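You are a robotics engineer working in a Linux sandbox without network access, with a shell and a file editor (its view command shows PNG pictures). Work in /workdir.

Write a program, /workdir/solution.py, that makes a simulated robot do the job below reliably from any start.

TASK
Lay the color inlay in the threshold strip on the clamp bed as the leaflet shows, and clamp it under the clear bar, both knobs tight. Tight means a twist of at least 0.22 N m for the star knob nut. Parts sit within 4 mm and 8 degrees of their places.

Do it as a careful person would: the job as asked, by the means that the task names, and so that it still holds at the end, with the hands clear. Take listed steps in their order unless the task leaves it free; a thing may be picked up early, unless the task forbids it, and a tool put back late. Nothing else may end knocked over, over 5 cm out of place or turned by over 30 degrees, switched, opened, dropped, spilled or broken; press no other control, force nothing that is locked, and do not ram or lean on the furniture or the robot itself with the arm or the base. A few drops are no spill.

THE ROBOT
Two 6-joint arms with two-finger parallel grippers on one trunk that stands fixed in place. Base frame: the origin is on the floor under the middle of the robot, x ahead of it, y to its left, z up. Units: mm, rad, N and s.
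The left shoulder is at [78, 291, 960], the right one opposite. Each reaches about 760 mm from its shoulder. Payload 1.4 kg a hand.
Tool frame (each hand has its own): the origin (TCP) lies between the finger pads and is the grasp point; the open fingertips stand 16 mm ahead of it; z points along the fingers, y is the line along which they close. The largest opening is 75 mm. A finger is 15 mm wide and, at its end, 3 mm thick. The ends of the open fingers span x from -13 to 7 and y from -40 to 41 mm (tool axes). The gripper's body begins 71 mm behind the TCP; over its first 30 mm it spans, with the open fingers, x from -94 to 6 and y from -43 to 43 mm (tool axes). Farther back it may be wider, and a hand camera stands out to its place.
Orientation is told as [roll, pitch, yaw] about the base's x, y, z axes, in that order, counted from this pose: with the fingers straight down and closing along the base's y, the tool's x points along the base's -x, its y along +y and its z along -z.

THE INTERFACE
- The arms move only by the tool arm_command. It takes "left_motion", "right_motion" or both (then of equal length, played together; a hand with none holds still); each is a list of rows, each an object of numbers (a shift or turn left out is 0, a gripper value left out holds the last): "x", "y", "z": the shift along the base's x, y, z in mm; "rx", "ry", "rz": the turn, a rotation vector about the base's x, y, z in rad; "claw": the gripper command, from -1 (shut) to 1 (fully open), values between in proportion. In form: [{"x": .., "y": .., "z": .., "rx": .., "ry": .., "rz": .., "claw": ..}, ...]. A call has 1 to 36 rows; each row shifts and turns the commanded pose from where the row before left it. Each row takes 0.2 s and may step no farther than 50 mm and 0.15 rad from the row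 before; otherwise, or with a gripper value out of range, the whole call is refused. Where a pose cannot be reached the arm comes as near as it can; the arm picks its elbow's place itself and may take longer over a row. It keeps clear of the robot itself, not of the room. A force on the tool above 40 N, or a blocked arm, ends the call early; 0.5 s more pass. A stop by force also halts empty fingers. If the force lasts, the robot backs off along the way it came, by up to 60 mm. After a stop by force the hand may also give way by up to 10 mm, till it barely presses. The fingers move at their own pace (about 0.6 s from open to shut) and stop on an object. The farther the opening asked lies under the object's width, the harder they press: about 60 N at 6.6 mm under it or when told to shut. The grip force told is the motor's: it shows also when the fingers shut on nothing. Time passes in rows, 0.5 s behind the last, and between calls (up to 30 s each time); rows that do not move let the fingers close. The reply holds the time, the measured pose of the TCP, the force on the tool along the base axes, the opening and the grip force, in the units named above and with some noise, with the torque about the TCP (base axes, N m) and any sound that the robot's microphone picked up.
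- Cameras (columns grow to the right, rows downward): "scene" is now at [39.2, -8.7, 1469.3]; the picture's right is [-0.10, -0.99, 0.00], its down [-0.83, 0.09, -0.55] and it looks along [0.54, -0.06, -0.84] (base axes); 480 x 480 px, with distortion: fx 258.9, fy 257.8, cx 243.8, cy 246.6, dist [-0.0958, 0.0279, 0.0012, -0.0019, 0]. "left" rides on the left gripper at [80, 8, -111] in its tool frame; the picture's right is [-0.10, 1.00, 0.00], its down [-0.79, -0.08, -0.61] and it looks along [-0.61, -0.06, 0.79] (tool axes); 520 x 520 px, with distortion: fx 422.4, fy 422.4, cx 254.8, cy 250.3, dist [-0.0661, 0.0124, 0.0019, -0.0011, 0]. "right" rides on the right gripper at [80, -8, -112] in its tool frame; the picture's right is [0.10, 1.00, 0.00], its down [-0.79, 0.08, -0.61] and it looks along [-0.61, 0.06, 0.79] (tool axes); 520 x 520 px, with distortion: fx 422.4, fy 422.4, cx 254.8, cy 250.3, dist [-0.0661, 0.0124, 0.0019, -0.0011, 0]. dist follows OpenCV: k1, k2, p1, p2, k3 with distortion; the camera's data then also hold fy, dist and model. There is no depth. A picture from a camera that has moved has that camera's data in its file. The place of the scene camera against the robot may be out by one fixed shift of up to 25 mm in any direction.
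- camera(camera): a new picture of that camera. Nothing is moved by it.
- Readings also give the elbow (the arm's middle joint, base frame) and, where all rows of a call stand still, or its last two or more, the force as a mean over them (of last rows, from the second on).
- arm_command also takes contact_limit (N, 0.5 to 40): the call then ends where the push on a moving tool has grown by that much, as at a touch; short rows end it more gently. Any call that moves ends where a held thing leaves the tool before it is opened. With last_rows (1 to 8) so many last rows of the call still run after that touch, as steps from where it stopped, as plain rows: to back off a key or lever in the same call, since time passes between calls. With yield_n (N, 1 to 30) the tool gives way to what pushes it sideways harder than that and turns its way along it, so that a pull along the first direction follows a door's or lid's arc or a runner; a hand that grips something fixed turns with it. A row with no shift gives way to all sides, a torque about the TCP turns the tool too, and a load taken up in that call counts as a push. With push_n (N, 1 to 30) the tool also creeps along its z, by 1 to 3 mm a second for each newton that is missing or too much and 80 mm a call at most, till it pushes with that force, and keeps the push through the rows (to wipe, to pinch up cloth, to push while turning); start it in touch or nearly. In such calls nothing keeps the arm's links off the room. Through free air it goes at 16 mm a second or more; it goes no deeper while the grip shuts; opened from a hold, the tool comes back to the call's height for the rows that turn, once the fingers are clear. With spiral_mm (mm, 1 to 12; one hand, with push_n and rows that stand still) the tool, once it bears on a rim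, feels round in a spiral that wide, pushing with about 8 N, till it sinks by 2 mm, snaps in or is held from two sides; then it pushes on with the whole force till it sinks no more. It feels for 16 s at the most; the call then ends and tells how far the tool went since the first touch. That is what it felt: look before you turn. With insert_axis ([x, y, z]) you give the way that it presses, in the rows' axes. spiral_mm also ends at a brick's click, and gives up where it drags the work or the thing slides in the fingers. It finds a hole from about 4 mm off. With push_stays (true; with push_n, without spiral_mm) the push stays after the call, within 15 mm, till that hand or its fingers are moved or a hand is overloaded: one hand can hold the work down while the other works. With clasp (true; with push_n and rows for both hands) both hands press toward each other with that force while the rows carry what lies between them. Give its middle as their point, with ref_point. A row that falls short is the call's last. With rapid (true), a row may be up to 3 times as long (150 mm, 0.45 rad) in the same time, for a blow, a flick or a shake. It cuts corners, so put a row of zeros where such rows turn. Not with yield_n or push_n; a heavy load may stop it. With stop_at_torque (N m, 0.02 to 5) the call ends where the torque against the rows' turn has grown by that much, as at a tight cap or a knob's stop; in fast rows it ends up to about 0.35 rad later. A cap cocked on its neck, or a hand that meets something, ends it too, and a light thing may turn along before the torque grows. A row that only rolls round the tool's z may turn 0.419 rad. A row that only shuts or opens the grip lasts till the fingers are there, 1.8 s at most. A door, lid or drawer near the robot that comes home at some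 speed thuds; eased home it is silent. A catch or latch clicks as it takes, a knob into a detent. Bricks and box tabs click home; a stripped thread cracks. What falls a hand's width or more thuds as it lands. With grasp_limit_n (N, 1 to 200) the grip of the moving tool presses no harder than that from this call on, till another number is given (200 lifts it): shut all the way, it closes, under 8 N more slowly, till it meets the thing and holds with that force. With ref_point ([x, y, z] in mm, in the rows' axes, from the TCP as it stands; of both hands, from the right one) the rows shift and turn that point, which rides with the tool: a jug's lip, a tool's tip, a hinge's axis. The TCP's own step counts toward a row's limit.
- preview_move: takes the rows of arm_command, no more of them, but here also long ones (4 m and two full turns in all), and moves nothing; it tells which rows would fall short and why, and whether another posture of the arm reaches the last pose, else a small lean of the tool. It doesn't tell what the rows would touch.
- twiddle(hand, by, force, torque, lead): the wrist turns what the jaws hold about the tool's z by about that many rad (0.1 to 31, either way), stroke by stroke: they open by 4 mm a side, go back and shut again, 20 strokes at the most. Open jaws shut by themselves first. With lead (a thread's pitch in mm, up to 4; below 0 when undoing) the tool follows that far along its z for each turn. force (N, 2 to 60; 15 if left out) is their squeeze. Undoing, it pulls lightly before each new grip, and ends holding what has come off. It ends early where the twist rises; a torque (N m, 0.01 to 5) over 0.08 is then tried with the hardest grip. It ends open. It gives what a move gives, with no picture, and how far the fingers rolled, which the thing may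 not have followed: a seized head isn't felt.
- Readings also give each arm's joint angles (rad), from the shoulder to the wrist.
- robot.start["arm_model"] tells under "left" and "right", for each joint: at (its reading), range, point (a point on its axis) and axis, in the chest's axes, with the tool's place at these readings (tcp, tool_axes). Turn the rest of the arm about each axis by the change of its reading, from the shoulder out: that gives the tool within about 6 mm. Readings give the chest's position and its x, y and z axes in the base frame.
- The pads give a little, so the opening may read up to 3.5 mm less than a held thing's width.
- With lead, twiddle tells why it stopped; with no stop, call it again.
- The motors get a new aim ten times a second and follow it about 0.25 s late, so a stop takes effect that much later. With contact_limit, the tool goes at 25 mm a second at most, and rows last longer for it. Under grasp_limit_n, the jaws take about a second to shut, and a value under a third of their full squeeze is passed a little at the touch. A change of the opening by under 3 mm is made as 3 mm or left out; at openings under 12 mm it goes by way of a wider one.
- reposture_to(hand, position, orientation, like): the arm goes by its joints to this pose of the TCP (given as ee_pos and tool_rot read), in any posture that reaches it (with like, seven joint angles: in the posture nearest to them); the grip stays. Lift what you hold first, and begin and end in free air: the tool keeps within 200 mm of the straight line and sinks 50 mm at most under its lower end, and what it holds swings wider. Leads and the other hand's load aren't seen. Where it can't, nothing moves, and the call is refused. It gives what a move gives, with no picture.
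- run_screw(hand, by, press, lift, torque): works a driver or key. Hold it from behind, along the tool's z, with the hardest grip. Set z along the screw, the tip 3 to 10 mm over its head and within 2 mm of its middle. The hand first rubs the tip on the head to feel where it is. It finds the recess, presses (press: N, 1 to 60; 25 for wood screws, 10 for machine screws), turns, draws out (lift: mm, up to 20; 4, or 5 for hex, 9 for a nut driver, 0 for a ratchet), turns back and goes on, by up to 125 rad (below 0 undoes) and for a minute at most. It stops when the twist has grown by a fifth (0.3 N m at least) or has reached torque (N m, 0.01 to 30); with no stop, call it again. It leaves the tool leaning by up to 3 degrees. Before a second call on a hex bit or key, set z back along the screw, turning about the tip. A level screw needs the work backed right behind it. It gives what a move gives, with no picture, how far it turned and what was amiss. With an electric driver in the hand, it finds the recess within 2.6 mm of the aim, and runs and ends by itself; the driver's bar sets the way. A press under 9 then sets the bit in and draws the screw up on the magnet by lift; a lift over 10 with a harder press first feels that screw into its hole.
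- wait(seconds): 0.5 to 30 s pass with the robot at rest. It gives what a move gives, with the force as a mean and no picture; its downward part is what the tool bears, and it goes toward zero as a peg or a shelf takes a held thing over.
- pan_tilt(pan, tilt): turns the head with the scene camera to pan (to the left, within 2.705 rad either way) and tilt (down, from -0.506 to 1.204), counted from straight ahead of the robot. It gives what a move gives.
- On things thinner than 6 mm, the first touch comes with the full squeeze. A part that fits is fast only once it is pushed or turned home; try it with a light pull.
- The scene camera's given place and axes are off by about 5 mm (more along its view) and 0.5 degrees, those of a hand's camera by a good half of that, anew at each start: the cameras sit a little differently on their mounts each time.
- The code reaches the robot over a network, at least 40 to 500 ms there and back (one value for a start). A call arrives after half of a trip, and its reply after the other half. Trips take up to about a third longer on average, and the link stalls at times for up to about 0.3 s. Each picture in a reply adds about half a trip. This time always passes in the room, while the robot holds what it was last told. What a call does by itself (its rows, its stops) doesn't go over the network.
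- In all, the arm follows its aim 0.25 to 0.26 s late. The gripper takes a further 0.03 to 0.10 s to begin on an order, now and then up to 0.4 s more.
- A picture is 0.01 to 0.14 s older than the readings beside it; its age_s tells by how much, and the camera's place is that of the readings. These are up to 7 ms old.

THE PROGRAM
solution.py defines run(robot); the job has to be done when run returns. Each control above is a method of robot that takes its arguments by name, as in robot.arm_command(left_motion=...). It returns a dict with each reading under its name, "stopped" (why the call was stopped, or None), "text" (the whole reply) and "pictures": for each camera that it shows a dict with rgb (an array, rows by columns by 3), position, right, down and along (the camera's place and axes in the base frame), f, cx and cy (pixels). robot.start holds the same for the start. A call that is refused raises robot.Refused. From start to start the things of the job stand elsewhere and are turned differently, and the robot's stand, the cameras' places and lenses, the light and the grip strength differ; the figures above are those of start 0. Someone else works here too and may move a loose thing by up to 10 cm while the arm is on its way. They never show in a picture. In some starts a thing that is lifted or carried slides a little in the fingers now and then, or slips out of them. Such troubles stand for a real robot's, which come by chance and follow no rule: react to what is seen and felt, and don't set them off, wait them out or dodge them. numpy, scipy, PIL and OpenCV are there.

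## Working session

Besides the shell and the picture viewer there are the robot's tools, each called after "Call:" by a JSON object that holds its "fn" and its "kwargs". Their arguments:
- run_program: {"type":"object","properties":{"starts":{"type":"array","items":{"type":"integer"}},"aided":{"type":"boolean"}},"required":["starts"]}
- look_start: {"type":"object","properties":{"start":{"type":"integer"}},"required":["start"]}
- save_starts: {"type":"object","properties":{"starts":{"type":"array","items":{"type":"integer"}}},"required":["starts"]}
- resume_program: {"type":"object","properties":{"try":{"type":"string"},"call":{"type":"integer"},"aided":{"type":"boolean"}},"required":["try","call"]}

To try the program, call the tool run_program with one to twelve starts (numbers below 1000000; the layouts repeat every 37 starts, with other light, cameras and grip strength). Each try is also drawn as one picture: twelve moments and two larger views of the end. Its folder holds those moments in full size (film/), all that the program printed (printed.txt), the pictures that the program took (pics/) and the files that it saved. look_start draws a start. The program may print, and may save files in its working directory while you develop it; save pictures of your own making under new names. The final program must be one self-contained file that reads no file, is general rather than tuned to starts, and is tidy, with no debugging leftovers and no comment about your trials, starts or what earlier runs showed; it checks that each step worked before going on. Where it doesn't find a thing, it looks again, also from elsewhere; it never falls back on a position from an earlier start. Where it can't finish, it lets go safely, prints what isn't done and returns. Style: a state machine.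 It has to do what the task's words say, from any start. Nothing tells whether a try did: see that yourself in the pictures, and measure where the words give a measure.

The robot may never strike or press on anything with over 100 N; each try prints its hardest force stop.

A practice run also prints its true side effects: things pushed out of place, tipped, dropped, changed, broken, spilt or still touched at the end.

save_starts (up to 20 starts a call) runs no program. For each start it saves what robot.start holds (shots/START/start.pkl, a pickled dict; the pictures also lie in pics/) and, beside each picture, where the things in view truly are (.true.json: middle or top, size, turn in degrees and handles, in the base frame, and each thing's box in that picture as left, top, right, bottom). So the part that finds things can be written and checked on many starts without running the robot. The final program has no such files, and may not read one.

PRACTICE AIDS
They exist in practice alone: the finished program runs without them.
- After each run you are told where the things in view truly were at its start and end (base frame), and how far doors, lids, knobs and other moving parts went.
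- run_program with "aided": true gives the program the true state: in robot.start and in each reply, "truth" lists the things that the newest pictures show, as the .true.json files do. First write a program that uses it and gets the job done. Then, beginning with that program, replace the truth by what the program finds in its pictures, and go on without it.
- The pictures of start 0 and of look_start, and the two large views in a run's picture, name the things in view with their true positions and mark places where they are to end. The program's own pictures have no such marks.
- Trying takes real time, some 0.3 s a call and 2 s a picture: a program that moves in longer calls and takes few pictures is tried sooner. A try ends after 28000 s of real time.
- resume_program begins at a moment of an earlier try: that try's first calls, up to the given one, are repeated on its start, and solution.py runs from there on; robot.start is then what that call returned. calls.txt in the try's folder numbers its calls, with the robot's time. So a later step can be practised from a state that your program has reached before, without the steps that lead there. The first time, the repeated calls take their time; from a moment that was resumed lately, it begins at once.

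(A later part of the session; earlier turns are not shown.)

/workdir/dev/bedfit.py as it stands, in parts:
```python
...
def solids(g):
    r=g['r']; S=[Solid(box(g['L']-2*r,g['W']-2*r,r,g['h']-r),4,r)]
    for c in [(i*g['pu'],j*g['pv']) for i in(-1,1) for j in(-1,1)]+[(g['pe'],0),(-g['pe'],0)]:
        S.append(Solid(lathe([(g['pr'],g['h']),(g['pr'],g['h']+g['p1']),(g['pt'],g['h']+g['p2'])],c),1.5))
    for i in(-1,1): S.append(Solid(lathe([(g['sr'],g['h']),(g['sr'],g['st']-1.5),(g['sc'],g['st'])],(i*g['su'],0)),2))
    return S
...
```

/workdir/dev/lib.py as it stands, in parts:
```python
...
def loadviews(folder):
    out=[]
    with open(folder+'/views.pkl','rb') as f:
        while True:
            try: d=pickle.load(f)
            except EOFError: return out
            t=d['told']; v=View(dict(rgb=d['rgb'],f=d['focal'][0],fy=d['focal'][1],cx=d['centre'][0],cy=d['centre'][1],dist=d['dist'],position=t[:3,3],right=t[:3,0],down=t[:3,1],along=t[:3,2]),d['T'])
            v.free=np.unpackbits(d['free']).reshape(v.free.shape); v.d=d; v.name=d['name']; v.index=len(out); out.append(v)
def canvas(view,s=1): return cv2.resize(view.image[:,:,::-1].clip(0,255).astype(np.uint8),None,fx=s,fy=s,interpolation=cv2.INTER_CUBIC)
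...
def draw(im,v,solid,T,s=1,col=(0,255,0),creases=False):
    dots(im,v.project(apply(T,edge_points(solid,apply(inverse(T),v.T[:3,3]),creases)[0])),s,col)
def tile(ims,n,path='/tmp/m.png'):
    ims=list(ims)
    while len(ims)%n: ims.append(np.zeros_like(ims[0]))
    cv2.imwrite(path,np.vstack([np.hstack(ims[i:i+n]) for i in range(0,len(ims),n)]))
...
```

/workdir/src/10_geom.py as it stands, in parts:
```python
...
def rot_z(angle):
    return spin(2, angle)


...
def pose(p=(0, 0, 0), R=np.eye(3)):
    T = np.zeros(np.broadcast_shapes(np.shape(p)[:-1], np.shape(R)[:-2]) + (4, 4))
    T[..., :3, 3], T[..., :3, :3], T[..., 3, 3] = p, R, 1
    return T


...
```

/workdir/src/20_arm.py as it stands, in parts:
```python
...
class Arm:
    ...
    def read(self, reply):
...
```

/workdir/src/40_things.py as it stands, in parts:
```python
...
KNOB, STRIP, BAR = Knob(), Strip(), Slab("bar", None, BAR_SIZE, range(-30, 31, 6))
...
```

View /workdir/runs/031_start10/film.png

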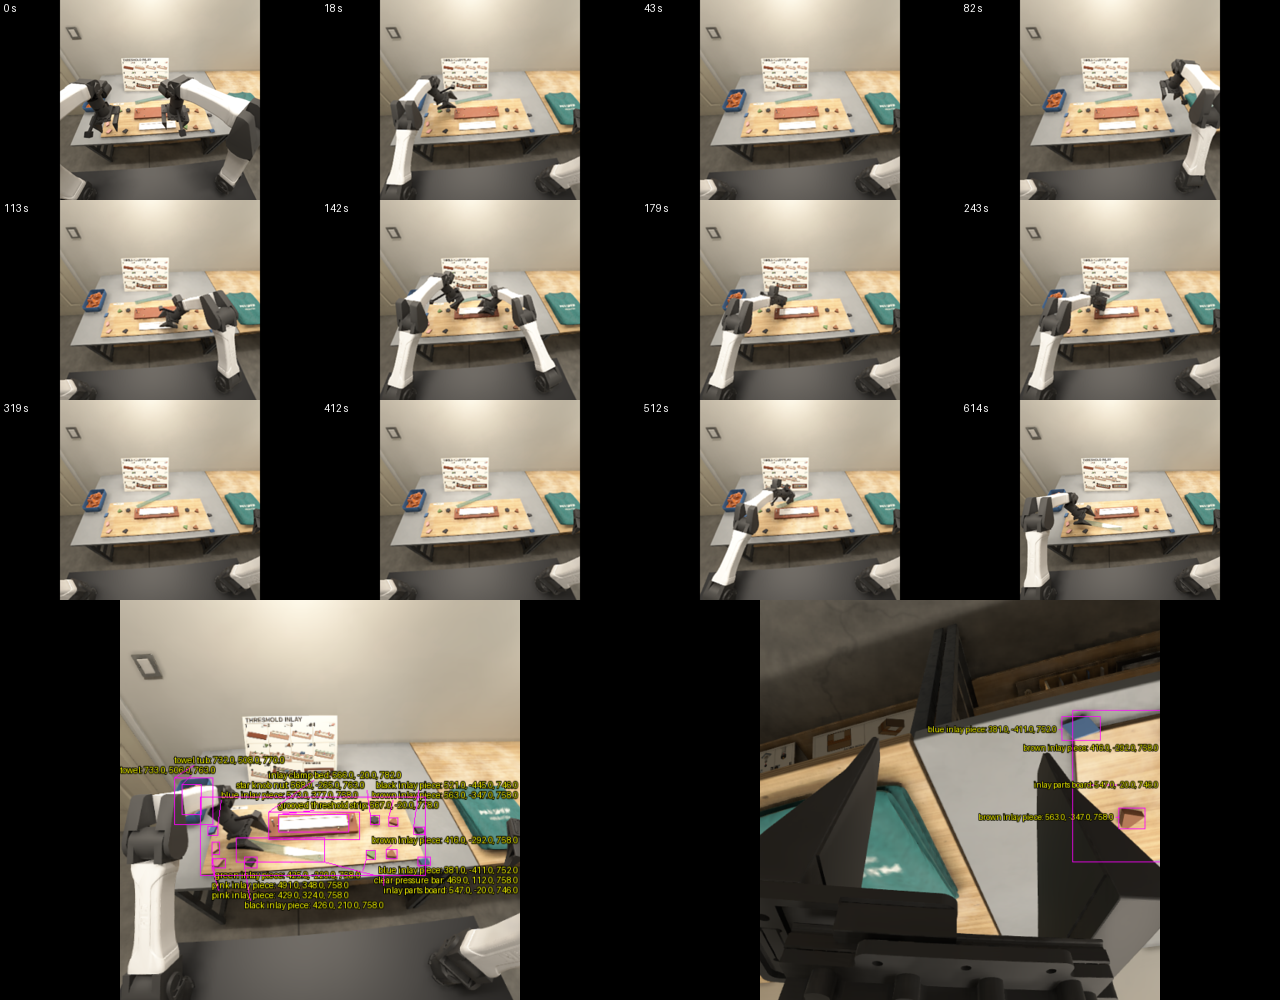

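```bash
cd /workdir && cat src/50_fit.py && sed -n '/^def match_slab/,$p' src/55_find.py && cat dev/lib.py dev/barmc.py
```

```text
# ----------------------------------------------------------------- fitting shapes to pictures

Fit = collections.namedtuple("Fit", "T information share count")


def spread(*sigmas):
    return np.diag(np.array(sigmas, float) ** 2)


def narrowing(reach):
    return [*np.geomspace(reach, 2, 1 + int(math.log2(reach))), 2]


def fit_edges(views, T, outline, doubt, reaches, centre=None):
    """Moves a shape from pose T until its outline lies on the edges in the pictures.

    outline(view, eye, reach) yields (points, tangents, outward directions, likeness) in the shape's
    frame. doubt is the covariance of the pose about centre. The share of the fit is the part of
    the outline in sight that found its edge.
    """
    centre, prior = T if centre is None else centre, np.linalg.inv(doubt)
    information, share, count = np.zeros((6, 6)), 0.0, 0
    for reach in reaches:
        matches, expected = [], 0
        for view in views:
            eye = apply(inverse(T), view.T[:3, 3])
            for points, tangents, out, likeness in outline(view, eye, reach):
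                points, lines, strength = find_edges(view, T, points, tangents, out, reach, likeness)
                expected += len(points)
                matches.append((view.T, points[strength > 6], lines[strength > 6]))
        if sum(len(points) for _, points, _ in matches) < 6:
            return Fit(T, np.zeros((6, 6)), 0.0, 0)
        for _ in range(4):
            errors, slopes = [], []
            for camera, points, lines in matches:
                e, J = edge_errors(inverse(camera) @ T, points, lines)
                errors.append(e)
                slopes.append(J @ np.kron(np.eye(2), camera[:3, :3].T))
            e, J = np.concatenate(errors), np.vstack(slopes)
            w = 1 / (1 + (e / max(0.6, reach / 3)) ** 2) / max(1.8, reach / 3) ** 2
            information = J.T @ (J * w[:, None])
            T = nudged(T, -np.linalg.solve(information + prior, J.T @ (w * e) + prior @ offset(T, centre)))
        count = int((abs(e) < 1.2).sum())
        share = count / expected
    return Fit(T, information, share, count)


DIRECTIONS = np.stack([np.cos(degrees(0, 345, 15)), np.sin(degrees(0, 345, 15))])


def extent(points):
    """How far a cloud of picture points reaches in each direction."""
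    return (points @ DIRECTIONS).max(axis=-2)


class Blob:
    """A patch of one colour, by its extent on the camera's undistorted picture plane."""

    def __init__(self, view, mask):
        contour = max(cv2.findContours(mask, cv2.RETR_EXTERNAL, cv2.CHAIN_APPROX_NONE)[0], key=len)
        self.view, self.mask, self.area = view, mask, int(mask.sum())
        rim = contour[:, 0].astype(float)
        reach = view.rays(rim)[:, :2] @ DIRECTIONS * view.focal[0]
        self.extent = reach.max(axis=0) + 0.4
        self.whole = view.is_free(rim[reach.argmax(axis=0)] + 3 * DIRECTIONS.T, 1)
        self.middle = np.argwhere(mask).mean(axis=0)[::-1]

    def errors(self, corners, T):
        """By how many pixels the shape at T oversteps the patch; where that is cut off, only falling short counts."""
        local = apply(inverse(self.view.T) @ T, corners)
        over = extent(local[..., :2] / np.maximum(local[..., 2:], 10)) * self.view.focal[0] - self.extent
        return np.where(self.whole, over, np.minimum(over, 0))

    def fit(self, corners, T, doubt):
        root = np.linalg.cholesky(doubt)

        def residuals(z):
            return np.r_[self.errors(corners, nudged(T, root @ z)) / 1.5, z]

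        best = least_squares(residuals, np.zeros(6), loss="soft_l1", max_nfev=25)
        return nudged(T, root @ best.x), best.cost


def blobs(view, mask, smallest):
    mask = cv2.morphologyEx(mask.astype(np.uint8) & view.free, cv2.MORPH_OPEN, np.ones((3, 3), np.uint8))
    count, labels, stats, _ = cv2.connectedComponentsWithStats(mask, connectivity=4)
    found = [Blob(view, (labels == k).astype(np.uint8)) for k in range(1, count) if stats[k, 4] >= smallest]
    return sorted(found, key=lambda blob: -blob.area)


def finger_outline(opening):
    shares = np.linspace(0.15, 0.85, 12)
    edges = [(*FINGER_OUTER[:2], (0, 1, 0), shares), (*FINGER_OUTER[1:], (0, 1, 0), shares),
             (*FINGER_INNER, (0, -1, 0), shares), (*FINGER_TIP, (0, 0, 1), (0.4, 0.6))]
    points = np.vstack([between(a, b, s) for a, b, _, s in edges])
    tangents = np.vstack([np.tile(unit(b - a), (len(s), 1)) for a, b, _, s in edges])
    out = np.vstack([np.tile(o, (len(s), 1)) for _, _, o, s in edges])

    def darker_inside(inside, outside):
        return np.clip((outside.sum(-1) - inside.sum(-1)) / 150, 0, 1) * (inside.max(-1) < 110)

    parts = [np.vstack(both_fingers(a, w)) for a, w in ((points, opening), (tangents, 0), (out, 0))]
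    return lambda view, eye, reach: [(*parts, darker_inside)]


def find_mount(arm, picture):
    """Where the camera sits on the hand, from where it sees the open fingers."""
    view = View(picture, np.eye(4))
    doubt = spread(3, 3, 3, 0.002, 0.002, 0.002)
    fit = fit_edges([view], inverse(arm.told_mount), finger_outline(arm.opening), doubt, (22, 14, 8, 4, 3))
    return inverse(fit.T), fit.share


def hide_fingers(view, arm):
    covered = np.zeros_like(view.free)
    finger = np.vstack([FINGER_TIP, FINGER_OUTER, [(6, 32, -70), (-60, 2, -60)], FINGER_INNER[::-1]])
    for corners in both_fingers(finger, arm.opening):
        cv2.fillPoly(covered, [np.int32(view.pixels(apply(inverse(arm.mount), corners)))], 1)
    covered[372:] = 1
    view.free = 1 - cv2.dilate(covered, np.ones((9, 9), np.uint8))
def match_slab(views, kind, covers):
    """The resting pose of a long part that shows whole in the pictures taken together, or None."""
    chart, best = slab_map(views, kind), (0.0, None, None)
    sizes = [np.rint(np.add(kind.size[1::-1], rim) / MAP_CELL / 2).astype(int) * 2 + 1 for rim in (-8, 2, 20)]
    for yaw in degrees(0, 177.5, 2.5):
        kernels = [np.zeros((129, 129), np.float32) for _ in sizes]
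        for kernel, size in zip(kernels, sizes):
            corners = cv2.boxPoints(((64, 64), tuple(map(float, size - 1)), -math.degrees(yaw)))
            cv2.fillConvexPoly(kernel, np.int32(16 * corners), 1.0, shift=4)
        ring = kernels[2] - kernels[1]
        score = cv2.filter2D(chart, -1, kernels[0] / kernels[0].sum() - ring / ring.sum(), borderType=cv2.BORDER_CONSTANT)
        if score.max() > best[0]:
            best = (score.max(), yaw, ROOM_LOW + MAP_CELL * np.array(np.unravel_index(score.argmax(), score.shape)))
    log("slab", kind.name, best[0], best[1], best[2])  #dbg
    if best[0] < 0.9:
        return None
    return refit_slab(views, kind, pose([*best[2], 0], rot_z(best[1])), covers, 12, 0.4)


def refit_slab(views, kind, T, covers, reach, least_share):
    """Fits a long part near T in each way that it may rest there; None if it does not show there."""
    best = (least_share, None)
    for way in range(3):
        fitted = T
        for reaches in (narrowing(reach), (3, 2, 2)):
            poses = lyings(kind, apply(fitted, kind.middle), [0], [heading(fitted)], degrees(3, 45, 0.5))[0]
            poses = poses[np.where(poses[:, 2, 2] < 0.9995, 2, poses[:, 2, 3] < -1) == way]
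            if len(poses) == 0 or unrest(kind, poses).min() > 7:
                break
            fitted = poses[unrest(kind, poses).argmin()]
            fit = fit_edges(views, fitted, thing_outline(kind, fitted, covers), resting_doubt(kind, fitted, 6), reaches)
            fitted = fit.T
        else:
            log("  way", way, fit.share, fit.count, float(unrest(kind, fitted)), fitted[:3, 3], np.degrees(tilt(fitted)))  #dbg
            if fit.count > 30:
                best = max(best, (fit.share - 0.03 * unrest(kind, fitted), fitted), key=lambda found: found[0])
    return best[1]
import glob,pickle,json,sys,time
for _f in sorted(glob.glob('/workdir/src/*.py')): exec(compile(open(_f).read(),_f,'exec'))
np.set_printoptions(precision=1,suppress=True,linewidth=170)
VIEWS=[]; QUIET=[False]
def log(*a):
    if not QUIET[0]: print(*[round(float(x), 2) if isinstance(x, (float, np.floating)) else x for x in a])
def show(x): return np.r_[x[:3], np.degrees(x[3:])]
def record(*a): pass
def trace(*a): pass
def snapshot(*a): pass
def loadtrace(folder):
    out=[]
    with open(folder+'/trace.pkl','rb') as f:
        while True:
            try: out.append(pickle.load(f))
            except EOFError: return out
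def loadpic(path):
    p=json.load(open(path+'.json')); p['rgb']=cv2.imread(path+'.png')[:,:,::-1].copy(); return p
def loadviews(folder):
    out=[]
    with open(folder+'/views.pkl','rb') as f:
        while True:
            try: d=pickle.load(f)
            except EOFError: return out
            t=d['told']; v=View(dict(rgb=d['rgb'],f=d['focal'][0],fy=d['focal'][1],cx=d['centre'][0],cy=d['centre'][1],dist=d['dist'],position=t[:3,3],right=t[:3,0],down=t[:3,1],along=t[:3,2]),d['T'])
            v.free=np.unpackbits(d['free']).reshape(v.free.shape); v.d=d; v.name=d['name']; v.index=len(out); out.append(v)
def canvas(view,s=1): return cv2.resize(view.image[:,:,::-1].clip(0,255).astype(np.uint8),None,fx=s,fy=s,interpolation=cv2.INTER_CUBIC)
def dots(im,px,s=1,col=(0,255,0),r=0):
    for u,v in px:
        if abs(u)<2000 and abs(v)<2000: cv2.circle(im,(int(round((u+.5)*s-.5)),int(round((v+.5)*s-.5))),r,col,-1)
def draw(im,v,solid,T,s=1,col=(0,255,0),creases=False):
    dots(im,v.project(apply(T,edge_points(solid,apply(inverse(T),v.T[:3,3]),creases)[0])),s,col)
def tile(ims,n,path='/tmp/m.png'):
    ims=list(ims)
    while len(ims)%n: ims.append(np.zeros_like(ims[0]))
    cv2.imwrite(path,np.vstack([np.hstack(ims[i:i+n]) for i in range(0,len(ims),n)]))
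BEDS={0:(567,-70),1:(517,-20),2:(517,30),3:(517,-20),4:(417,-70),5:(517,80),6:(567,30),7:(567,-20),8:(467,-20),9:(567,-20),10:(567,-20),11:(517,80),12:(567,-70),13:(467,-120),14:(467,-20),15:(517,30),16:(567,-70),17:(517,30),18:(467,80),19:(517,-70)}
def truth(s):
    t=json.load(open(f'/workdir/shots/{s%37}/pics/000_scene.true.json'))['things']
    for x in t: x['p']=np.array(x['centre'])-[*BEDS[s%37],752]
    return t
def describe(T):
    y=T[:3,1]; yaw=np.arctan2(-y[0],y[1]); roll=np.arcsin(y[2]); z=(rot_z(yaw)@rot_x(roll)).T@T[:3,2]
    return 'y%d l%d r%d'%tuple(np.rint(np.degrees([yaw,np.arctan2(-z[0],-z[2]),roll])))
exec(open('/workdir/dev/fake.py').read())
INL=True
def prep(s):
    b=fake_bench(s); b.all_of(STRIP)[0].T=STRIP_PLACE; b.all_of(STRIP)[0].laid=True
    for k in PIECES:
        for t,seat in zip(b.all_of(k),k.seats): t.T=STRIP_PLACE@seat; t.laid=True
    return b
def rest(x,y,yaw):
    T,_=lyings(BAR,np.array([x,y,0.]),[0],[np.radians(yaw)],degrees(3,30,1)); return T[unrest(BAR,T).argmin()]
def report(tag,b):
    bar=b.all_of(BAR)[0]; t0=time.time(); pl=Planner(b,bar,BAR_PLACE); p=pl.pick(); t1=time.time(); c=Clasp(b,pl)
    s='-'
    if p:
        ih=inverse(p.T)@p.swung
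        s='%.1f %s %s sw%d sh%d lay%.1f'%(p.cost,p.arm.name[0],desc(p.T),np.degrees(wrap(heading(p.swung)-heading(bar.T))),inverse(ih)[0,3],pl.laying(p.arm,ih[None])[0][0])
    print(tag,np.rint(bar.middle[:2]),round(np.degrees(heading(bar.T))%180),'|',s,'| clasp %.1f'%c.cost,*([c.landing[:2,3],round(np.degrees(tilt(c.landing))),[describe(h) for h in c.holds]] if c.cost<99 else []),'t %.1f %.1f'%(t1-t0,time.time()-t1),flush=True)
    if min(p.cost if p else 99,c.cost)>EASY:
        t=Tow(b,bar); print(tag,'    tow %.1f'%t.cost,*([t.arm.name[0],describe(t.first),t.first[:3,3],describe(t.last),t.last[:3,3]] if t.cost<99 else []),flush=True)
    return p,c
if __name__=='__main__' and len(sys.argv)<2:
    for s in range(20):
        b=prep(s)
        if b.all_of(BAR)[0].T is not None: report((s,BEDS[s]),b)
```

Call:
{"fn": "run_program", "kwargs": {"starts": [9,12], "aided": true}}

```text
start 9: the program ran to its end; ended at 351 s after 141 calls; force stops 0; side effects: none; picture: runs/032_start9/film.png
truly, at the start (base frame, mm): grooved threshold strip middle [432.0, -58.0, 758.0], turned -80.0 degrees; blue inlay piece middle [574.0, 330.0, 758.0], turned -115.0 degrees; blue inlay piece middle [543.0, -324.0, 758.0], turned 3.0 degrees; brown inlay piece middle [612.0, -340.0, 758.0], turned 84.0 degrees; brown inlay piece middle [372.0, -395.0, 751.0], turned 107.0 degrees; green inlay piece middle [473.0, -398.0, 758.0], turned 121.0 degrees; green inlay piece middle [431.0, 317.0, 758.0], turned 180.0 degrees; pink inlay piece middle [445.0, 392.0, 754.0], turned 29.0 degrees; pink inlay piece middle [660.0, 315.0, 758.0], turned -128.0 degrees; black inlay piece middle [619.0, 243.0, 758.0], turned -127.0 degrees; black inlay piece middle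 [437.0, -312.0, 758.0], turned -86.0 degrees; clear pressure bar middle [703.0, -180.0, 758.0], turned -104.0 degrees; star knob nut middle [438.0, 243.0, 763.0], turned -67.0 degrees; star knob nut middle [448.0, -249.0, 763.0], turned 6.0 degrees; inlay parts board middle [547.0, -20.0, 746.0], turned -90.0 degrees; inlay clamp bed middle [567.0, -20.0, 782.0], turned -90.0 degrees
truly, at the end (base frame, mm): grooved threshold strip middle [567.0, -19.0, 778.0], turned -90.0 degrees; blue inlay piece middle [574.0, 330.0, 758.0], turned -115.0 degrees; blue inlay piece middle [543.0, -324.0, 758.0], turned 3.0 degrees; brown inlay piece middle [372.0, -395.0, 751.0], turned 107.0 degrees; green inlay piece middle [431.0, 317.0, 758.0], turned 180.0 degrees; pink inlay piece middle [445.0, 392.0, 754.0], turned 29.0 degrees; pink inlay piece middle [660.0, 315.0, 758.0], turned -128.0 degrees; black inlay piece middle [619.0, 243.0, 758.0], turned -127.0 degrees; black inlay piece middle [437.0, -312.0, 758.0], turned -86.0 degrees; clear pressure bar middle [445.0, -19.0, 758.0], turned -92.0 degrees; star knob nut middle [438.0, 243.0, 763.0], turned -67.0 degrees; star knob nut middle [448.0, -249.0, 763.0], turned 6.0 degrees; inlay parts board middle [547.0, -20.0, 746.0], turned -90.0 degrees; inlay clamp bed middle [567.0, -20.0, 782.0], turned -90.0 degrees

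start 12: the program ran to its end; ended at 339 s after 143 calls; force stops 0; side effects: none; picture: runs/032_start12/film.png
truly, at the start (base frame, mm): grooved threshold strip middle [452.0, -70.0, 758.0], turned -90.0 degrees; blue inlay piece middle [420.0, 288.0, 758.0], turned -120.0 degrees; blue inlay piece middle [395.0, -277.0, 758.0], turned -142.0 degrees; brown inlay piece middle [432.0, -485.0, 746.0], turned -59.0 degrees; brown inlay piece middle [512.0, -371.0, 758.0], turned -25.0 degrees; green inlay piece middle [517.0, -293.0, 758.0], turned 71.0 degrees; green inlay piece middle [540.0, 286.0, 758.0], turned 97.0 degrees; pink inlay piece middle [438.0, 159.0, 758.0], turned 71.0 degrees; pink inlay piece middle [504.0, 156.0, 758.0], turned -117.0 degrees; black inlay piece middle [488.0, 327.0, 758.0], turned -171.0 degrees; black inlay piece middle [589.0, -303.0, 758.0], turned -38.0 degrees; clear pressure bar middle [710.0, -232.0, 757.0], turned 70.0 degrees; star knob nut middle [462.0, 219.0, 763.0], turned -180.0 degrees; star knob nut middle [521.0, -432.0, 763.0], turned 133.0 degrees; inlay parts board middle [547.0, -70.0, 746.0], turned -90.0 degrees; inlay clamp bed middle [567.0, -70.0, 782.0], turned -90.0 degrees
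truly, at the end (base frame, mm): grooved threshold strip middle [568.0, -69.0, 778.0], turned -90.0 degrees; blue inlay piece middle [420.0, 288.0, 758.0], turned -120.0 degrees; blue inlay piece middle [395.0, -277.0, 758.0], turned -142.0 degrees; brown inlay piece middle [432.0, -485.0, 746.0], turned -59.0 degrees; brown inlay piece middle [512.0, -371.0, 758.0], turned -25.0 degrees; green inlay piece middle [517.0, -293.0, 758.0], turned 71.0 degrees; green inlay piece middle [540.0, 286.0, 758.0], turned 97.0 degrees; pink inlay piece middle [438.0, 159.0, 758.0], turned 71.0 degrees; pink inlay piece middle [504.0, 156.0, 758.0], turned -117.0 degrees; black inlay piece middle [488.0, 327.0, 758.0], turned -171.0 degrees; clear pressure bar middle [448.0, -115.0, 758.0], turned 90.0 degrees; star knob nut middle [462.0, 219.0, 763.0], turned -180.0 degrees; star knob nut middle [521.0, -432.0, 763.0], turned 133.0 degrees; inlay parts board middle [547.0, -70.0, 746.0], turned -90.0 degrees; inlay clamp bed middle [567.0, -70.0, 782.0], turned -90.0 degrees
```

```bash
cd /workdir && for s in 9 12; do echo == $s; awk '/STATE FETCH/{f=1} f' runs/032_start$s/dbg.txt | grep -v '^     \|^look\|peek\|  clasp' | cut -c1-170; cat runs/032_start$s/printed.txt; done; cat dev/sheet.py; sed -n '/^def thing_outline/,/^def /p' src/55_find.py; sed -n '/^def find_edges/,/^def /p' src/30_view.py
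```

```text
== 9
STATE FETCH ('bar', 0) call 66 t=147
clasp inf
tow 6.68 right y-90 l0 r45 [ 163.3 -128.8   15.2] y-90 l0 r30 [ 115.7 -128.8   25.7]
  way 0 0.3 29 2.33 [ 137.3 -160.4   -0. ] 0.0
  way 2 0.98 122 0.64 [ 136.6 -159.7   -0.2] 11.38
  towed [ 2.  -2.2 -3.1 -0.2 -0.5 -0.4]
STATE FIND ('bar', 0) call 75 t=183
slab bar 1.46 1.53 [  99. -165.]
  way 0 1.0 254 0.07 [  99.3 -164.8    0.1] 0.04
STATE FETCH ('bar', 0) call 77 t=188
clasp 3.64 [-123.2    0.     3.2] 12.0 ['y0 l0 r-45', 'y180 l0 r30']
tow -3.97 right y-105 l0 r25 [  85.9 -344.9   21.5] y-105 l0 r25 [  91.1 -198.    21.5]
  way 0 1.0 50 0.01 [  98.9 -165.     0. ] 0.0
  towed [  4.6 -14.5   2.8  -1.5  -0.4  -1.8]
STATE FIND ('bar', 0) call 86 t=221
slab bar 1.25 1.53 [105. -39.]
  way 0 1.0 211 0.09 [103.5 -36.8  -0.1] 0.03
STATE FETCH ('bar', 0) call 88 t=226
clasp 1.64 [-146.2    0.     3.2] 12.0 ['y0 l0 r-35', 'y180 l0 r30']
  way 0 1.0 88 0.1 [103.5 -36.2   0.2] 0.03
  way 0 1.0 97 0.14 [103.5 -36.3   0.2] 0.03
STATE FIND ('bar', 0) call 117 t=299
slab bar 1.45 1.57 [-147.    0.]
  way 0 1.0 254 0.24 [-145.8    0.7   -0.2] 0.02
STATE TAKE ('bar', 0) call 120 t=307
plan bar right 1.64 y-84 l36 r0 [-145.9    1.8   23.1] 49.85
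  way 0 0.74 89 0.05 [-146.     0.6    0.1] 0.01
plan bar right 1.67 y-84 l36 r0 [-146.1    1.8   23.5] 49.85
  at grip [0.9 0.3 1.7 0.1 0.1 0.2]
  closed 33.7 [0.7 0.4 1.4 0.3 0.5 0. ]
  held 0.51 27 moved [ 0.1  1.2 -0.2 -0.3  0.1  1. ] opening 33.7
STATE LAY ('bar', 0) call 131 t=335
stage 2.53 y-90 l36 r0 [-122.7    1.6   24.6] 0.0
  way 0 0.78 90 0.03 [-123.3   -0.7    0.1] 0.02
== 12
STATE FETCH ('bar', 0) call 65 t=140
clasp inf
tow 6.38 right y-90 l0 r45 [ 172.8 -134.6   16. ] y-90 l0 r30 [ 106.7 -134.6   25.7]
  way 2 0.98 84 0.36 [ 143.6 -162.4   -1.2] 8.24
  towed [ 3.5 -2.1 -3.4 -0.  -0.4 -0.4]
STATE FIND ('bar', 0) call 74 t=177
slab bar 1.39 1.57 [  96. -165.]
  way 0 1.0 254 0.01 [  92.2 -167.5    0. ] 0.05
STATE FETCH ('bar', 0) call 76 t=181
clasp 10.68 [-98. -45.   0.] 0.0 ['y0 l0 r-48', 'y180 l0 r33']
tow -3.77 right y-105 l0 r25 [  85.9 -347.6   21.4] y-105 l0 r20 [  86.7 -201.    22. ]
  way 0 0.91 43 0.06 [  91.7 -168.2   -0. ] 0.01
  towed [  3.3 -15.2   2.9  -2.1  -0.6  -1.6]
STATE FIND ('bar', 0) call 86 t=214
slab bar 1.1 1.57 [ 96. -42.]
  way 0 1.0 189 0.06 [ 93.3 -39.6  -0. ] 0.03
STATE FETCH ('bar', 0) call 88 t=219
clasp 2.31 [-99.2   0.    3.2] 12.0 ['y0 l0 r-38', 'y180 l0 r30']
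  way 0 1.0 73 0.13 [ 93.2 -38.8   0.2] 0.03
  way 0 0.88 84 0.09 [ 93.4 -39.2   0. ] 0.05
STATE FIND ('bar', 0) call 119 t=291
slab bar 1.7 1.57 [-99.   0.]
  way 0 1.0 245 0.2 [-99.5  -1.4  -0.2] 0.04
STATE TAKE ('bar', 0) call 122 t=299
plan bar right 1.23 y-89 l30 r0 [-99.4  -3.4  23.6] 46.0
  way 0 1.0 112 0.12 [-99.7  -1.5   0.2] 0.02
plan bar right 1.26 y-89 l30 r0 [-99.7  -3.5  23.9] 46.0
  at grip [ 3.1  0.9  2.   0.2 -0.7 -0. ]
  closed 33.3 [ 2.4  0.8  1.8  0.2 -0.5 -0. ]
  held 0.96 48 moved [-0.2  2.6  0.3  0.  -0.1  0.1] opening 33.3
STATE LAY ('bar', 0) call 133 t=325
stage 3.07 y-90 l30 r1 [-122.2  -46.2   25.9] 0.0
  way 0 1.0 109 0.09 [-119.9  -44.6    0.1] 0.02
exec(open('/workdir/dev/lib.py').read())
V=loadviews(sys.argv[1]); idx=eval(sys.argv[2]) if len(sys.argv)>2 else range(len(V)); ims=[]
for i in idx:
    v=V[i]; im=canvas(v)
    if v.name!='scene':
        if len(sys.argv)<4:
            for s in [BED,BOARD,*STUDS]: draw(im,v,s,np.eye(4))
        im=im[:380][::-1,::-1].copy()
    else: im=cv2.copyMakeBorder(im[50:430],0,0,20,20,0)
    cv2.putText(im,f'{i} {v.name}',(5,370),0,.6,(255,0,0),2); ims.append(im)
tile(ims,3)
def thing_outline(kind, T=None, covers=()):
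    """The outline for fit_edges of a loose part, less what the covers hide of it near pose T."""

    def outline(view, eye, reach):
        def alike(inside, outside):
            return kind.likeness(inside, view.wood)

        def tinted(inside, outside):
            return logistic(60 * (view.tint(inside) - view.tint(outside) - 0.03))

        for solid in kind.edged:
            points, tangents, out, _ = edge_points(solid, eye, creases=kind not in (BAR, KNOB) and reach < 5)
            keep = unhidden(points, eye, [(s, np.eye(4)) for s in kind.solids if s is not solid], 0.0, 1.0)
            keep &= unhidden(points, eye, [(s, inverse(T) @ place) for s, place in covers], 1.5, 3.5)
            yield points[keep], tangents[keep], out[keep], alike if kind.colour else tinted

    return outline


def best_fit(views, kind, starts, doubt, covers, reach):
def find_edges(view, T, points, tangents, out, reach, likeness=None, gap=2.5):
    """Searches across each model edge point for the picture's edge.

    Returns the points that were in sight, the lines found (in the camera's frame, scaled so that
    line . point / depth is a distance in pixels) and the strength of each edge.
    """
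    M = inverse(view.T) @ T
    at = view.pixels(apply(M, points))
    along = unit(view.pixels(apply(M, points + 0.2 * tangents)) - at)
    across = along[:, ::-1] * [1, -1]
    across *= np.where((across * (view.pixels(apply(M, points + 0.2 * out)) - at)).sum(1) < 0, -1, 1)[:, None]
    seen = view.is_free(at) & (apply(M, points)[:, 2] > 20)
    if not seen.any():
        return np.zeros((0, 3)), np.zeros((0, 3)), np.zeros(0)
    points, at, along, across = points[seen], at[seen], along[seen], across[seen]
    pad = int(2 * gap)
    steps = np.arange(-int(2 * reach) - pad, int(2 * reach) + pad + 1) / 2
    probes = at[:, None] + steps[:, None] * across[:, None]
    profile = sum(view.sample(probes + k * along[:, None]) for k in (-1.5, -0.5, 0.5, 1.5)) / 4
    n = len(steps)
    slope = np.linalg.norm(profile[:, pad + 2:n - pad + 2] - profile[:, pad - 2:n - pad - 2], axis=2)
    score = np.minimum(slope, 40 + 0.15 * slope) * view.is_free(probes[:, pad:-pad], 2)
    if likeness is not None:
        score = score * likeness(profile[:, :-2 * pad], profile[:, 2 * pad:])
    score[:, 1:-1] *= (slope[:, 1:-1] >= slope[:, :-2]) & (slope[:, 1:-1] >= slope[:, 2:])
    steps = steps[pad:-pad]
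    best = 1 + np.argmax((score * np.exp(-0.5 * (steps / reach) ** 2))[:, 1:-1], axis=1)
    rows = np.arange(len(best))
    before, peak, after = (slope[rows, best + k] for k in (-1, 0, 1))
    fine = np.clip(0.25 * (before - after) / np.minimum(before - 2 * peak + after, -1e-6), -0.25, 0.25)
    found = at + (steps[best] + fine)[:, None] * across
    lines = np.cross(view.rays(found), view.rays(found + along))
    lines *= view.focal[0] / np.linalg.norm(lines[:, :2], axis=1, keepdims=True)
    return points, lines, score[rows, best]


def edge_errors(M, points, lines):
```

```bash
cd /workdir && cat > /tmp/a.py <<'E'
exec(open('/workdir/dev/lib.py').read())
V=loadviews('runs/031_start0'); ims=[]
for i,T in ((27,pose((102.8,-36.7,0),rot_z(1.75))),(29,pose((83.6,-22.4,0),rot_z(1.66))),(31,pose((85.5,-40.9,0),rot_z(1.66))),(30,pose((79.6,-23.5,0),rot_z(1.66)))):
    v=V[i]; im=canvas(v,2)
    if i!=31: draw(im,v,BAR.solids[0],T,2)
    ims.append(im[:600][::-1,::-1].copy())
tile(ims,2)
E
python3 /tmp/a.py
```

```text
(no output)
```

View /tmp/m.png

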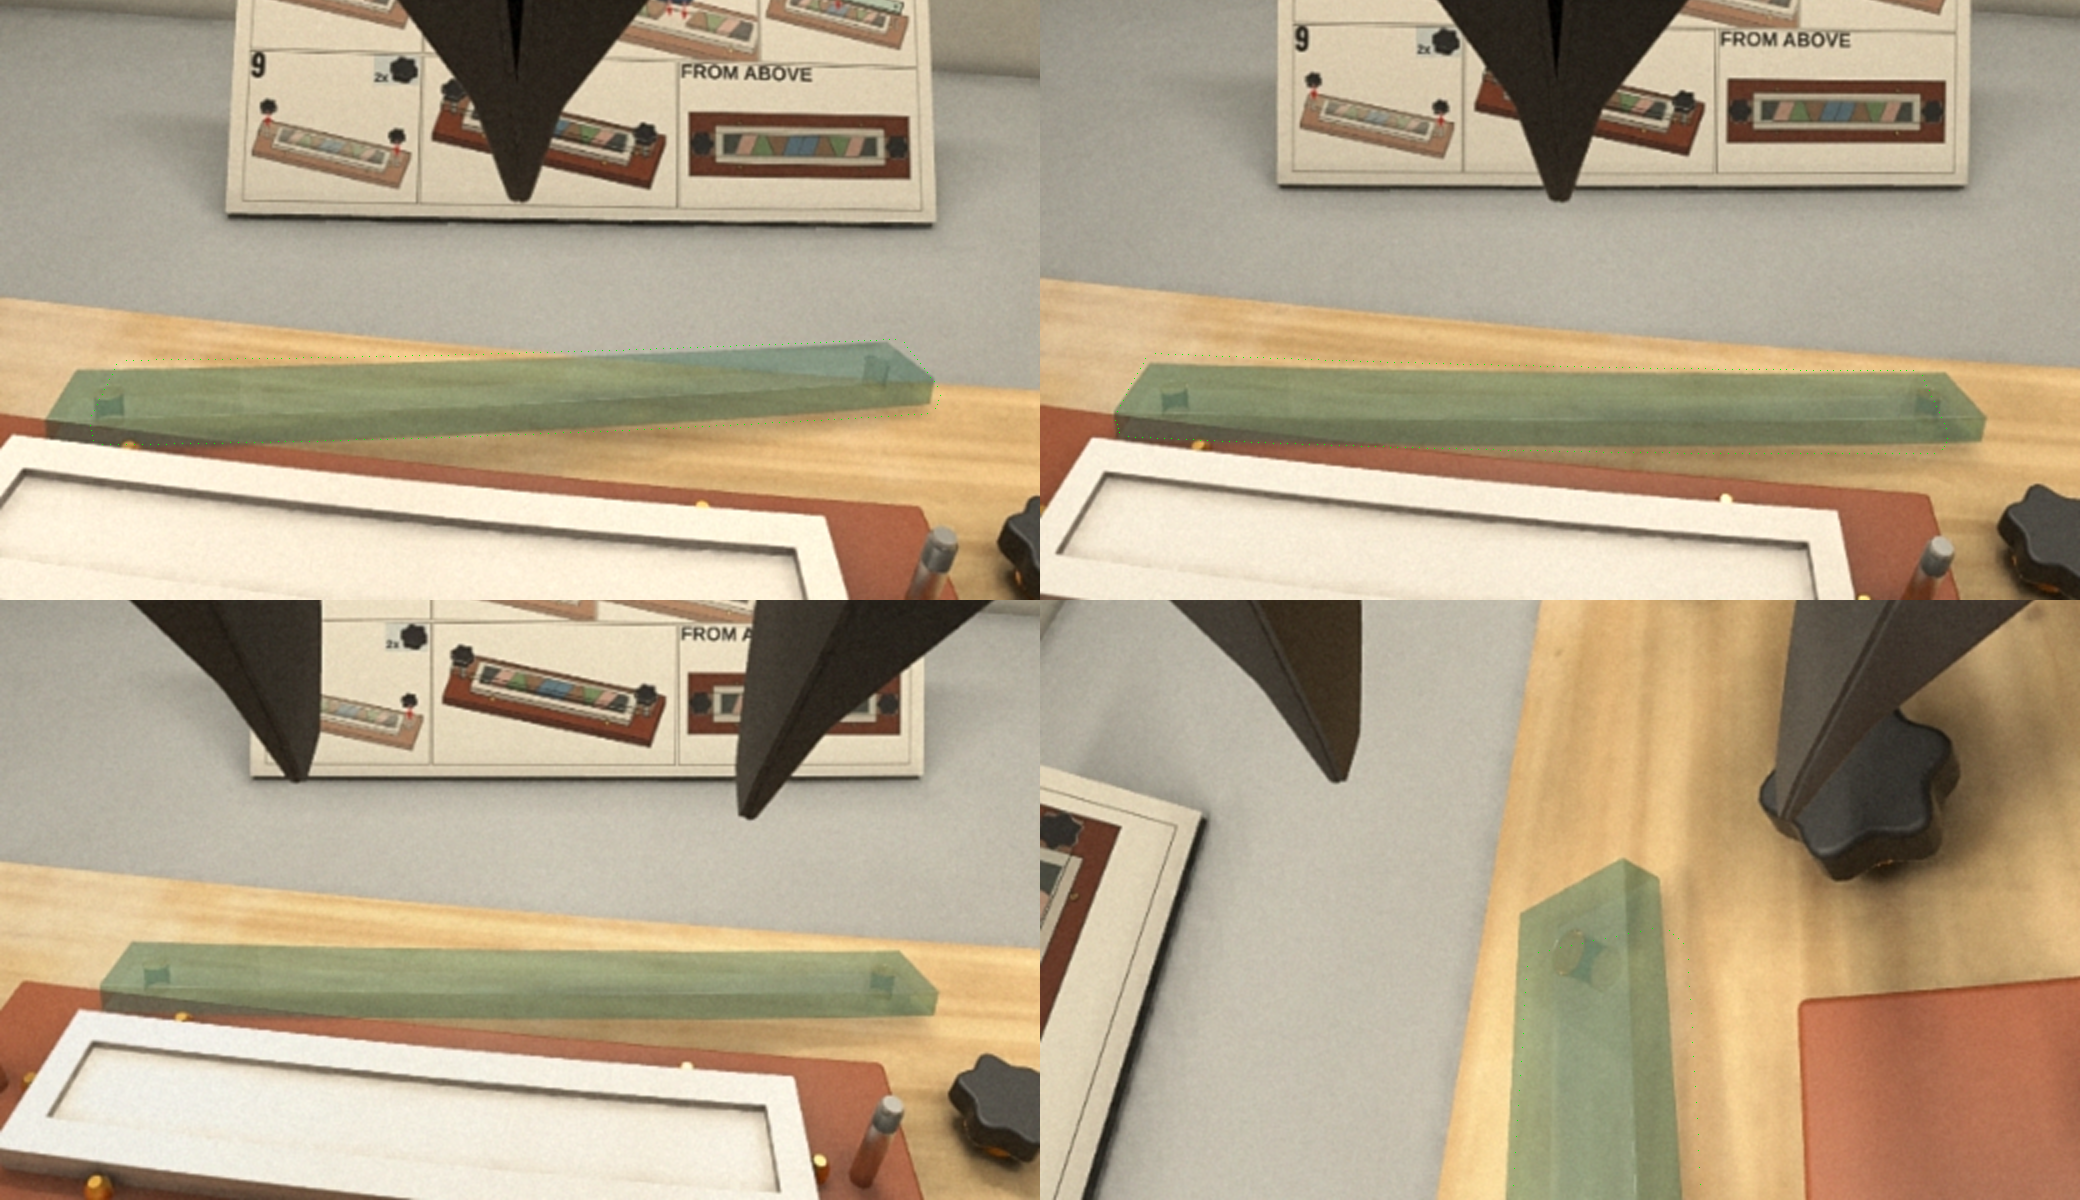

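```bash
cd /workdir && sed -n '1,/^def match_slab/p' src/55_find.py
```

```text
# ----------------------------------------------------------------- finding loose parts

BOARD_LOW, BOARD_HIGH = np.array([-175.0, -400.0]), np.array([135.0, 400.0])
ROOM_LOW, ROOM_HIGH = np.array([-225.0, -540.0]), np.array([245.0, 540.0])
BARE_WOOD = np.array([(x, y, 0) for x in range(-170, 131, 10) for y in range(-395, 396, 10) if abs(x) > 65 or abs(y) > 190])
TURNS = degrees(0, 337.5, 22.5)
MAP_CELL = 3.0


def off_board(points):
    """How far points lie outside the board's outline, below zero inside."""
    return np.maximum(BOARD_LOW - points[..., :2], points[..., :2] - BOARD_HIGH).max(axis=-1)


def nearest_edge(point):
    """The way out over the edge of the board that is nearest to the point."""
    k = np.argmax(np.r_[BOARD_LOW - point[:2], point[:2] - BOARD_HIGH])
    return np.eye(3)[k % 2] * (1 if k > 1 else -1)


def unrest(kind, T):
    """By how many mm a pose fails to be one of rest on the board, on the table or leaning from one to the other."""
    cloud = apply(T, kind.rim)
    outside, z = off_board(cloud), cloud[..., 2]
    to_board = np.where(z < 0, np.maximum(outside, z), np.hypot(np.maximum(outside, 0), z)).min(axis=-1)
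    to_table = z.min(axis=-1) - TABLE
    level = (T[..., None, 2, :3] * kind.rests[:, 2]).sum(-1).max(axis=-1) > 0.9995
    overhang = np.maximum(off_board(T[..., :3, 3] + T[..., :3, :3] @ kind.middle), 0)
    lying = np.minimum(np.hypot(to_board, overhang), np.hypot(to_table, np.minimum(to_board, 0)))
    return np.where(level, lying, np.hypot(to_board, to_table))


def lyings(kind, point, rests, yaws, tips):
    """Poses in which the kind might rest with its middle over the point."""
    outside = off_board(point)
    near = kind.radius + 12
    ways = [(0, 0.0)] * int(outside < near) + [(0, TABLE)] * int(outside > -near)
    ways += [(tip, TABLE) for tip in tips if abs(outside) < near]
    rest, yaw, way = grid(rests, yaws, range(len(ways)))
    tip, level = np.array(ways)[way].T
    R = rot_exp(np.outer(tip, np.cross(UP, nearest_edge(point)))) @ rot_z(yaw) @ kind.rests[rest]
    p = point - R @ kind.middle
    p[:, 2] = level - (R[:, 2] @ kind.corners.T).min(axis=1)
    return pose(p, R), rest


class Patch:
    """Part of a picture at about a pixel a mm, with a map of the edges that face each way."""

    HALF = 50

    def __init__(self, view, kind, pixel):
        self.view, self.kind, self.pixel = view, kind, pixel
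        self.ray = unit(view.T[:3, :3] @ view.rays([pixel])[0])
        self.scale = view.focal[0] / np.linalg.norm(view.on_level([pixel], 6)[0] - view.T[:3, 3])
        steps = np.arange(-self.HALF, self.HALF + 1.0)
        at = pixel + self.scale * np.stack(np.meshgrid(steps, steps), axis=-1)
        colours = view.sample(at, cv2.GaussianBlur(view.image, (0, 0), 0.6 * self.scale))
        self.free = view.is_free(at)
        self.like = kind.likeness(colours, view.wood).astype(np.float32)
        down, right = np.gradient(hues(colours) * (2, 2, 1), axis=(0, 1))
        self.maps = []
        for c, s in zip(np.cos(TURNS), np.sin(TURNS)):
            across, along = (np.linalg.norm(a * right + b * down, axis=-1) for a, b in ((c, s), (-s, c)))
            inside = np.roll(self.like, (round(2.6 * s), round(2.6 * c)), axis=(0, 1))
            edge = across - 0.7 * along
            edge = np.clip(1.35 * edge / np.maximum(cv2.dilate(edge, np.ones((3, 3))), 0.13), 0, 1)
            self.maps.append(np.where(self.free, edge * inside, 0.45))
        self.maps = np.array(self.maps, np.float32)

    def aimed(self, T, rest, shifts):
        """The poses slid level so that their crowns show at the shifts from the patch's centre."""
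        crown = apply(T, self.kind.crowns[rest][:, None])[:, 0]
        return shifted(T, self.view.on_level(self.pixel + self.scale * shifts, crown[:, 2]) - crown)

    def scores(self, T, shifts):
        """For each pose and shift: the worth of the outline that is found, and its share of the whole."""
        points, tangents, a, b, lengths = (np.vstack([getattr(solid, name) for solid in self.kind.edged])
                                           for name in ("points", "tangents", "face_a", "face_b", "lengths"))
        sight, up = -self.ray @ T[:, :3, :3], T[:, 2, :3]
        seen_a, seen_b = sight @ a.T > 0.1, sight @ b.T > 0.1
        at, ahead, out = ((self.view.project(apply(T, p)) - self.pixel) / self.scale
                          for p in (points, points + tangents, points + a + b))
        along = ahead - at
        weight = (seen_a | seen_b) * np.linalg.norm(along, axis=-1) * lengths[:, 0] / 4
        weight *= np.where(np.minimum(up @ a.T, up @ b.T) < -0.7, 0.4, 1)
        weight *= np.where(seen_a & seen_b, np.clip(abs(up @ (a - b).T), 0.3, 1) ** 2, 1)
        if self.kind is KNOB:
            hub_end = (self.view.project(T[:, None, :3, 3]) - self.pixel) / self.scale
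            weight *= (np.linalg.norm(at - hub_end, axis=-1) > HUB_RADIUS + 5) | (sight[:, 2:] > 0)
        across = along[..., ::-1] * (1, -1)
        across *= np.sign((across * (out - at)).sum(-1, keepdims=True))
        turn = np.rint(np.arctan2(across[..., 1], across[..., 0]) / TURNS[1]).astype(int) % len(TURNS)
        size, room = 2 * self.HALF + 1, self.HALF - abs(shifts).max()
        u, v = np.moveaxis(np.clip(np.rint(at), -room, room).astype(int) + self.HALF, -1, 0)
        cells = ((turn * size + v) * size + u)[..., None] + shifts @ (1, size)
        found = (weight[:, None].astype(np.float32) @ self.maps.ravel()[cells])[:, 0]
        whole = weight.sum(axis=1, keepdims=True)
        return found - 0.45 * whole, found / (whole + 1e-6)


def thing_outline(kind, T=None, covers=()):
    """The outline for fit_edges of a loose part, less what the covers hide of it near pose T."""

    def outline(view, eye, reach):
        def alike(inside, outside):
            return kind.likeness(inside, view.wood)

        def tinted(inside, outside):
            return logistic(60 * (view.tint(inside) - view.tint(outside) - 0.03))

        for solid in kind.edged:
            points, tangents, out, _ = edge_points(solid, eye, creases=kind not in (BAR, KNOB) and reach < 5)
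            keep = unhidden(points, eye, [(s, np.eye(4)) for s in kind.solids if s is not solid], 0.0, 1.0)
            keep &= unhidden(points, eye, [(s, inverse(T) @ place) for s, place in covers], 1.5, 3.5)
            yield points[keep], tangents[keep], out[keep], alike if kind.colour else tinted

    return outline


def best_fit(views, kind, starts, doubt, covers, reach):
    """Fits a thing from each of the starting poses, and keeps the fit that finds most of its outline."""
    fits = [fit_edges(views, T, thing_outline(kind, T, covers), doubt, narrowing(reach)) for T in starts]
    return max(fits, key=lambda fit: fit.count * fit.share)


def unhidden(points, eye, covers, margin, lift):
    """Which points eye can see past the covers, once they are lifted a little toward it."""
    keep = np.ones(len(points), bool)
    lifted = points + lift * unit(eye - points)
    for solid, T in covers:
        back = inverse(T)
        keep &= ~solid.hides(apply(back, eye), apply(back, lifted), margin)
    return keep


def resting_doubt(kind, T, reach=3.0):
    """How far off a resting pose may be: little in height and tilt unless it leans."""
    tips = np.full(2, 0.003)
    if (kind.rests[:, 2] @ T[2, :3]).max() < 0.9995:
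        tips = 0.5 / kind.radius + 0.025 * abs(np.cross(UP, nearest_edge(T[:3, 3]))[:2])
    return spread(reach, reach, 0.3 + 10 * tips.max(), *tips, reach / kind.radius)


def match(view, kind, pixel):
    """The best resting pose of a small part near a pixel: its worth, the share of its outline found, the pose."""
    patch, point = Patch(view, kind, pixel), view.on_level([pixel], 6)[0]
    shifts = np.stack(grid(*[np.arange(-14, 15)] * 2), axis=1)
    shifts = shifts[(shifts.sum(axis=1) % 2 == 0) & (np.linalg.norm(shifts, axis=1) < 14.5)]
    best = (-math.inf, 0.0, None)
    for rests, yaws in (([0], np.arange(0, kind.period, 0.1)), (range(1, len(kind.rests)), degrees(0, 352.5, 7.5))):
        T, rest = lyings(kind, point, rests, yaws, degrees(14, 46, 4))
        T = patch.aimed(T, rest, np.zeros((len(T), 2)))
        misses = unrest(kind, T)
        likely = misses < max(4.5, misses.min() + 1)
        T, rest = T[likely], rest[likely]
        worth = patch.scores(T, shifts)[0]
        T = patch.aimed(T, rest, shifts[worth.argmax(axis=1)])
        worth = worth.max(axis=1) - np.maximum(unrest(kind, T) - 0.5, 0)
        for _ in range(4):
            k = worth.argmax()
            worth[(T[:, :3, :3] * T[k, :3, :3]).sum(axis=(1, 2)) > 2.9] -= 1.0
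            worth[k] = -math.inf
            fitted = fit_edges([view], T[k], thing_outline(kind), resting_doubt(kind, T[k]), (3, 2, 2)).T
            value, share = (float(a[0, 0]) for a in patch.scores(fitted[None], np.zeros((1, 2), int)))
            value -= max(unrest(kind, fitted) - 0.5, 0) + 1.5 * (rest[k] > 0)
            if kind is KNOB and abs(fitted[2, 2]) > 0.7:
                end = view.project(apply(fitted, lathe([(6, KNOB_HEIGHT * (fitted[2, 2] > 0))])))
                value -= 6 * abs(kind.likeness(view.sample(end[None]), view.wood).mean() - (fitted[2, 2] > 0))
            best = max(best, (value, share, fitted), key=lambda found: found[0])
        if best[1] > 0.8 and off_board(point) < -10:
            break
    return best


def seeds(view):
    """Even patches of the parts' colours, of about a part's size: pairs of colour and middle pixel."""
    smooth = hues(cv2.GaussianBlur(view.image, (0, 0), 1.0)) - view.wood
    names = list(HUES)
    label = np.argmin([(((smooth - HUES[name]) * HUE_WEIGHTS) ** 2).sum(-1) for name in names], axis=0)
    even = np.linalg.norm(np.gradient(smooth[..., 2]), axis=0) < 0.06
    masks = [(piece.colour, (label == names.index(piece.colour)) & even) for piece in PIECES]
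    dark = (label == names.index("black")).astype(np.uint8) & view.free
    hollows = np.zeros_like(dark)
    for contour in cv2.findContours(cv2.morphologyEx(dark, cv2.MORPH_OPEN, np.ones((2, 2), np.uint8)),
                                    cv2.RETR_EXTERNAL, cv2.CHAIN_APPROX_SIMPLE)[0]:
        if len(contour) > 8 and np.ptp(contour, axis=0).max() < 150:
            cv2.fillConvexPoly(hollows, cv2.convexHull(contour), 1)
    found = []
    for colour, mask in masks + [("black", hollows > dark)]:
        mask = cv2.morphologyEx(mask.astype(np.uint8) & view.free, cv2.MORPH_OPEN, np.ones((4, 4), np.uint8))
        _, _, stats, middles = cv2.connectedComponentsWithStats(mask, connectivity=4)
        for (_, _, width, height, area), pixel in zip(stats[1:], middles[1:]):
            point = view.on_level([pixel], 6)[0]
            size = np.linalg.norm(point - view.T[:3, 3]) / view.focal[0]
            inside = np.all(point[:2] > ROOM_LOW) and np.all(point[:2] < ROOM_HIGH)
            if inside and size < 1.25 and area * size ** 2 > 70 and max(width, height) * size < 70:
                found.append((-area, colour, pixel))
    return [(colour, pixel) for _, colour, pixel in sorted(found, key=lambda seed: seed[0])]


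def slab_map(views, kind):
    """A map of the bench from above: above zero where the long part's colour shows, below where it does not."""
    xs, ys = (np.arange(low, high, MAP_CELL) for low, high in zip(ROOM_LOW, ROOM_HIGH))
    cells = np.stack(np.meshgrid(xs, ys, 6.0, indexing="ij"), axis=-1)[:, :, 0]
    votes, weights = 0, 1e-3
    for view in views:
        pixels = view.project(cells)
        colours = view.sample(pixels, cv2.blur(view.image, (3, 3)))
        if kind is BAR:
            shows = abs(view.tint(colours) - 0.135) < 0.09
        else:
            hue = hues(colours) - view.wood
            shows = (np.linalg.norm((hue - HUES["white"])[..., :2], axis=-1) < 0.15) & (hue[..., 2] > 0.06)
            shows &= cells[..., 0] < BOARD_HIGH[0] + 60
        weight = view.is_free(pixels) * (400 / np.linalg.norm(cells - view.T[:3, 3], axis=-1)) ** 4
        votes, weights = votes + weight * (2.0 * shows - 1), weights + weight
    return (votes / weights).astype(np.float32)


def match_slab(views, kind, covers):
```

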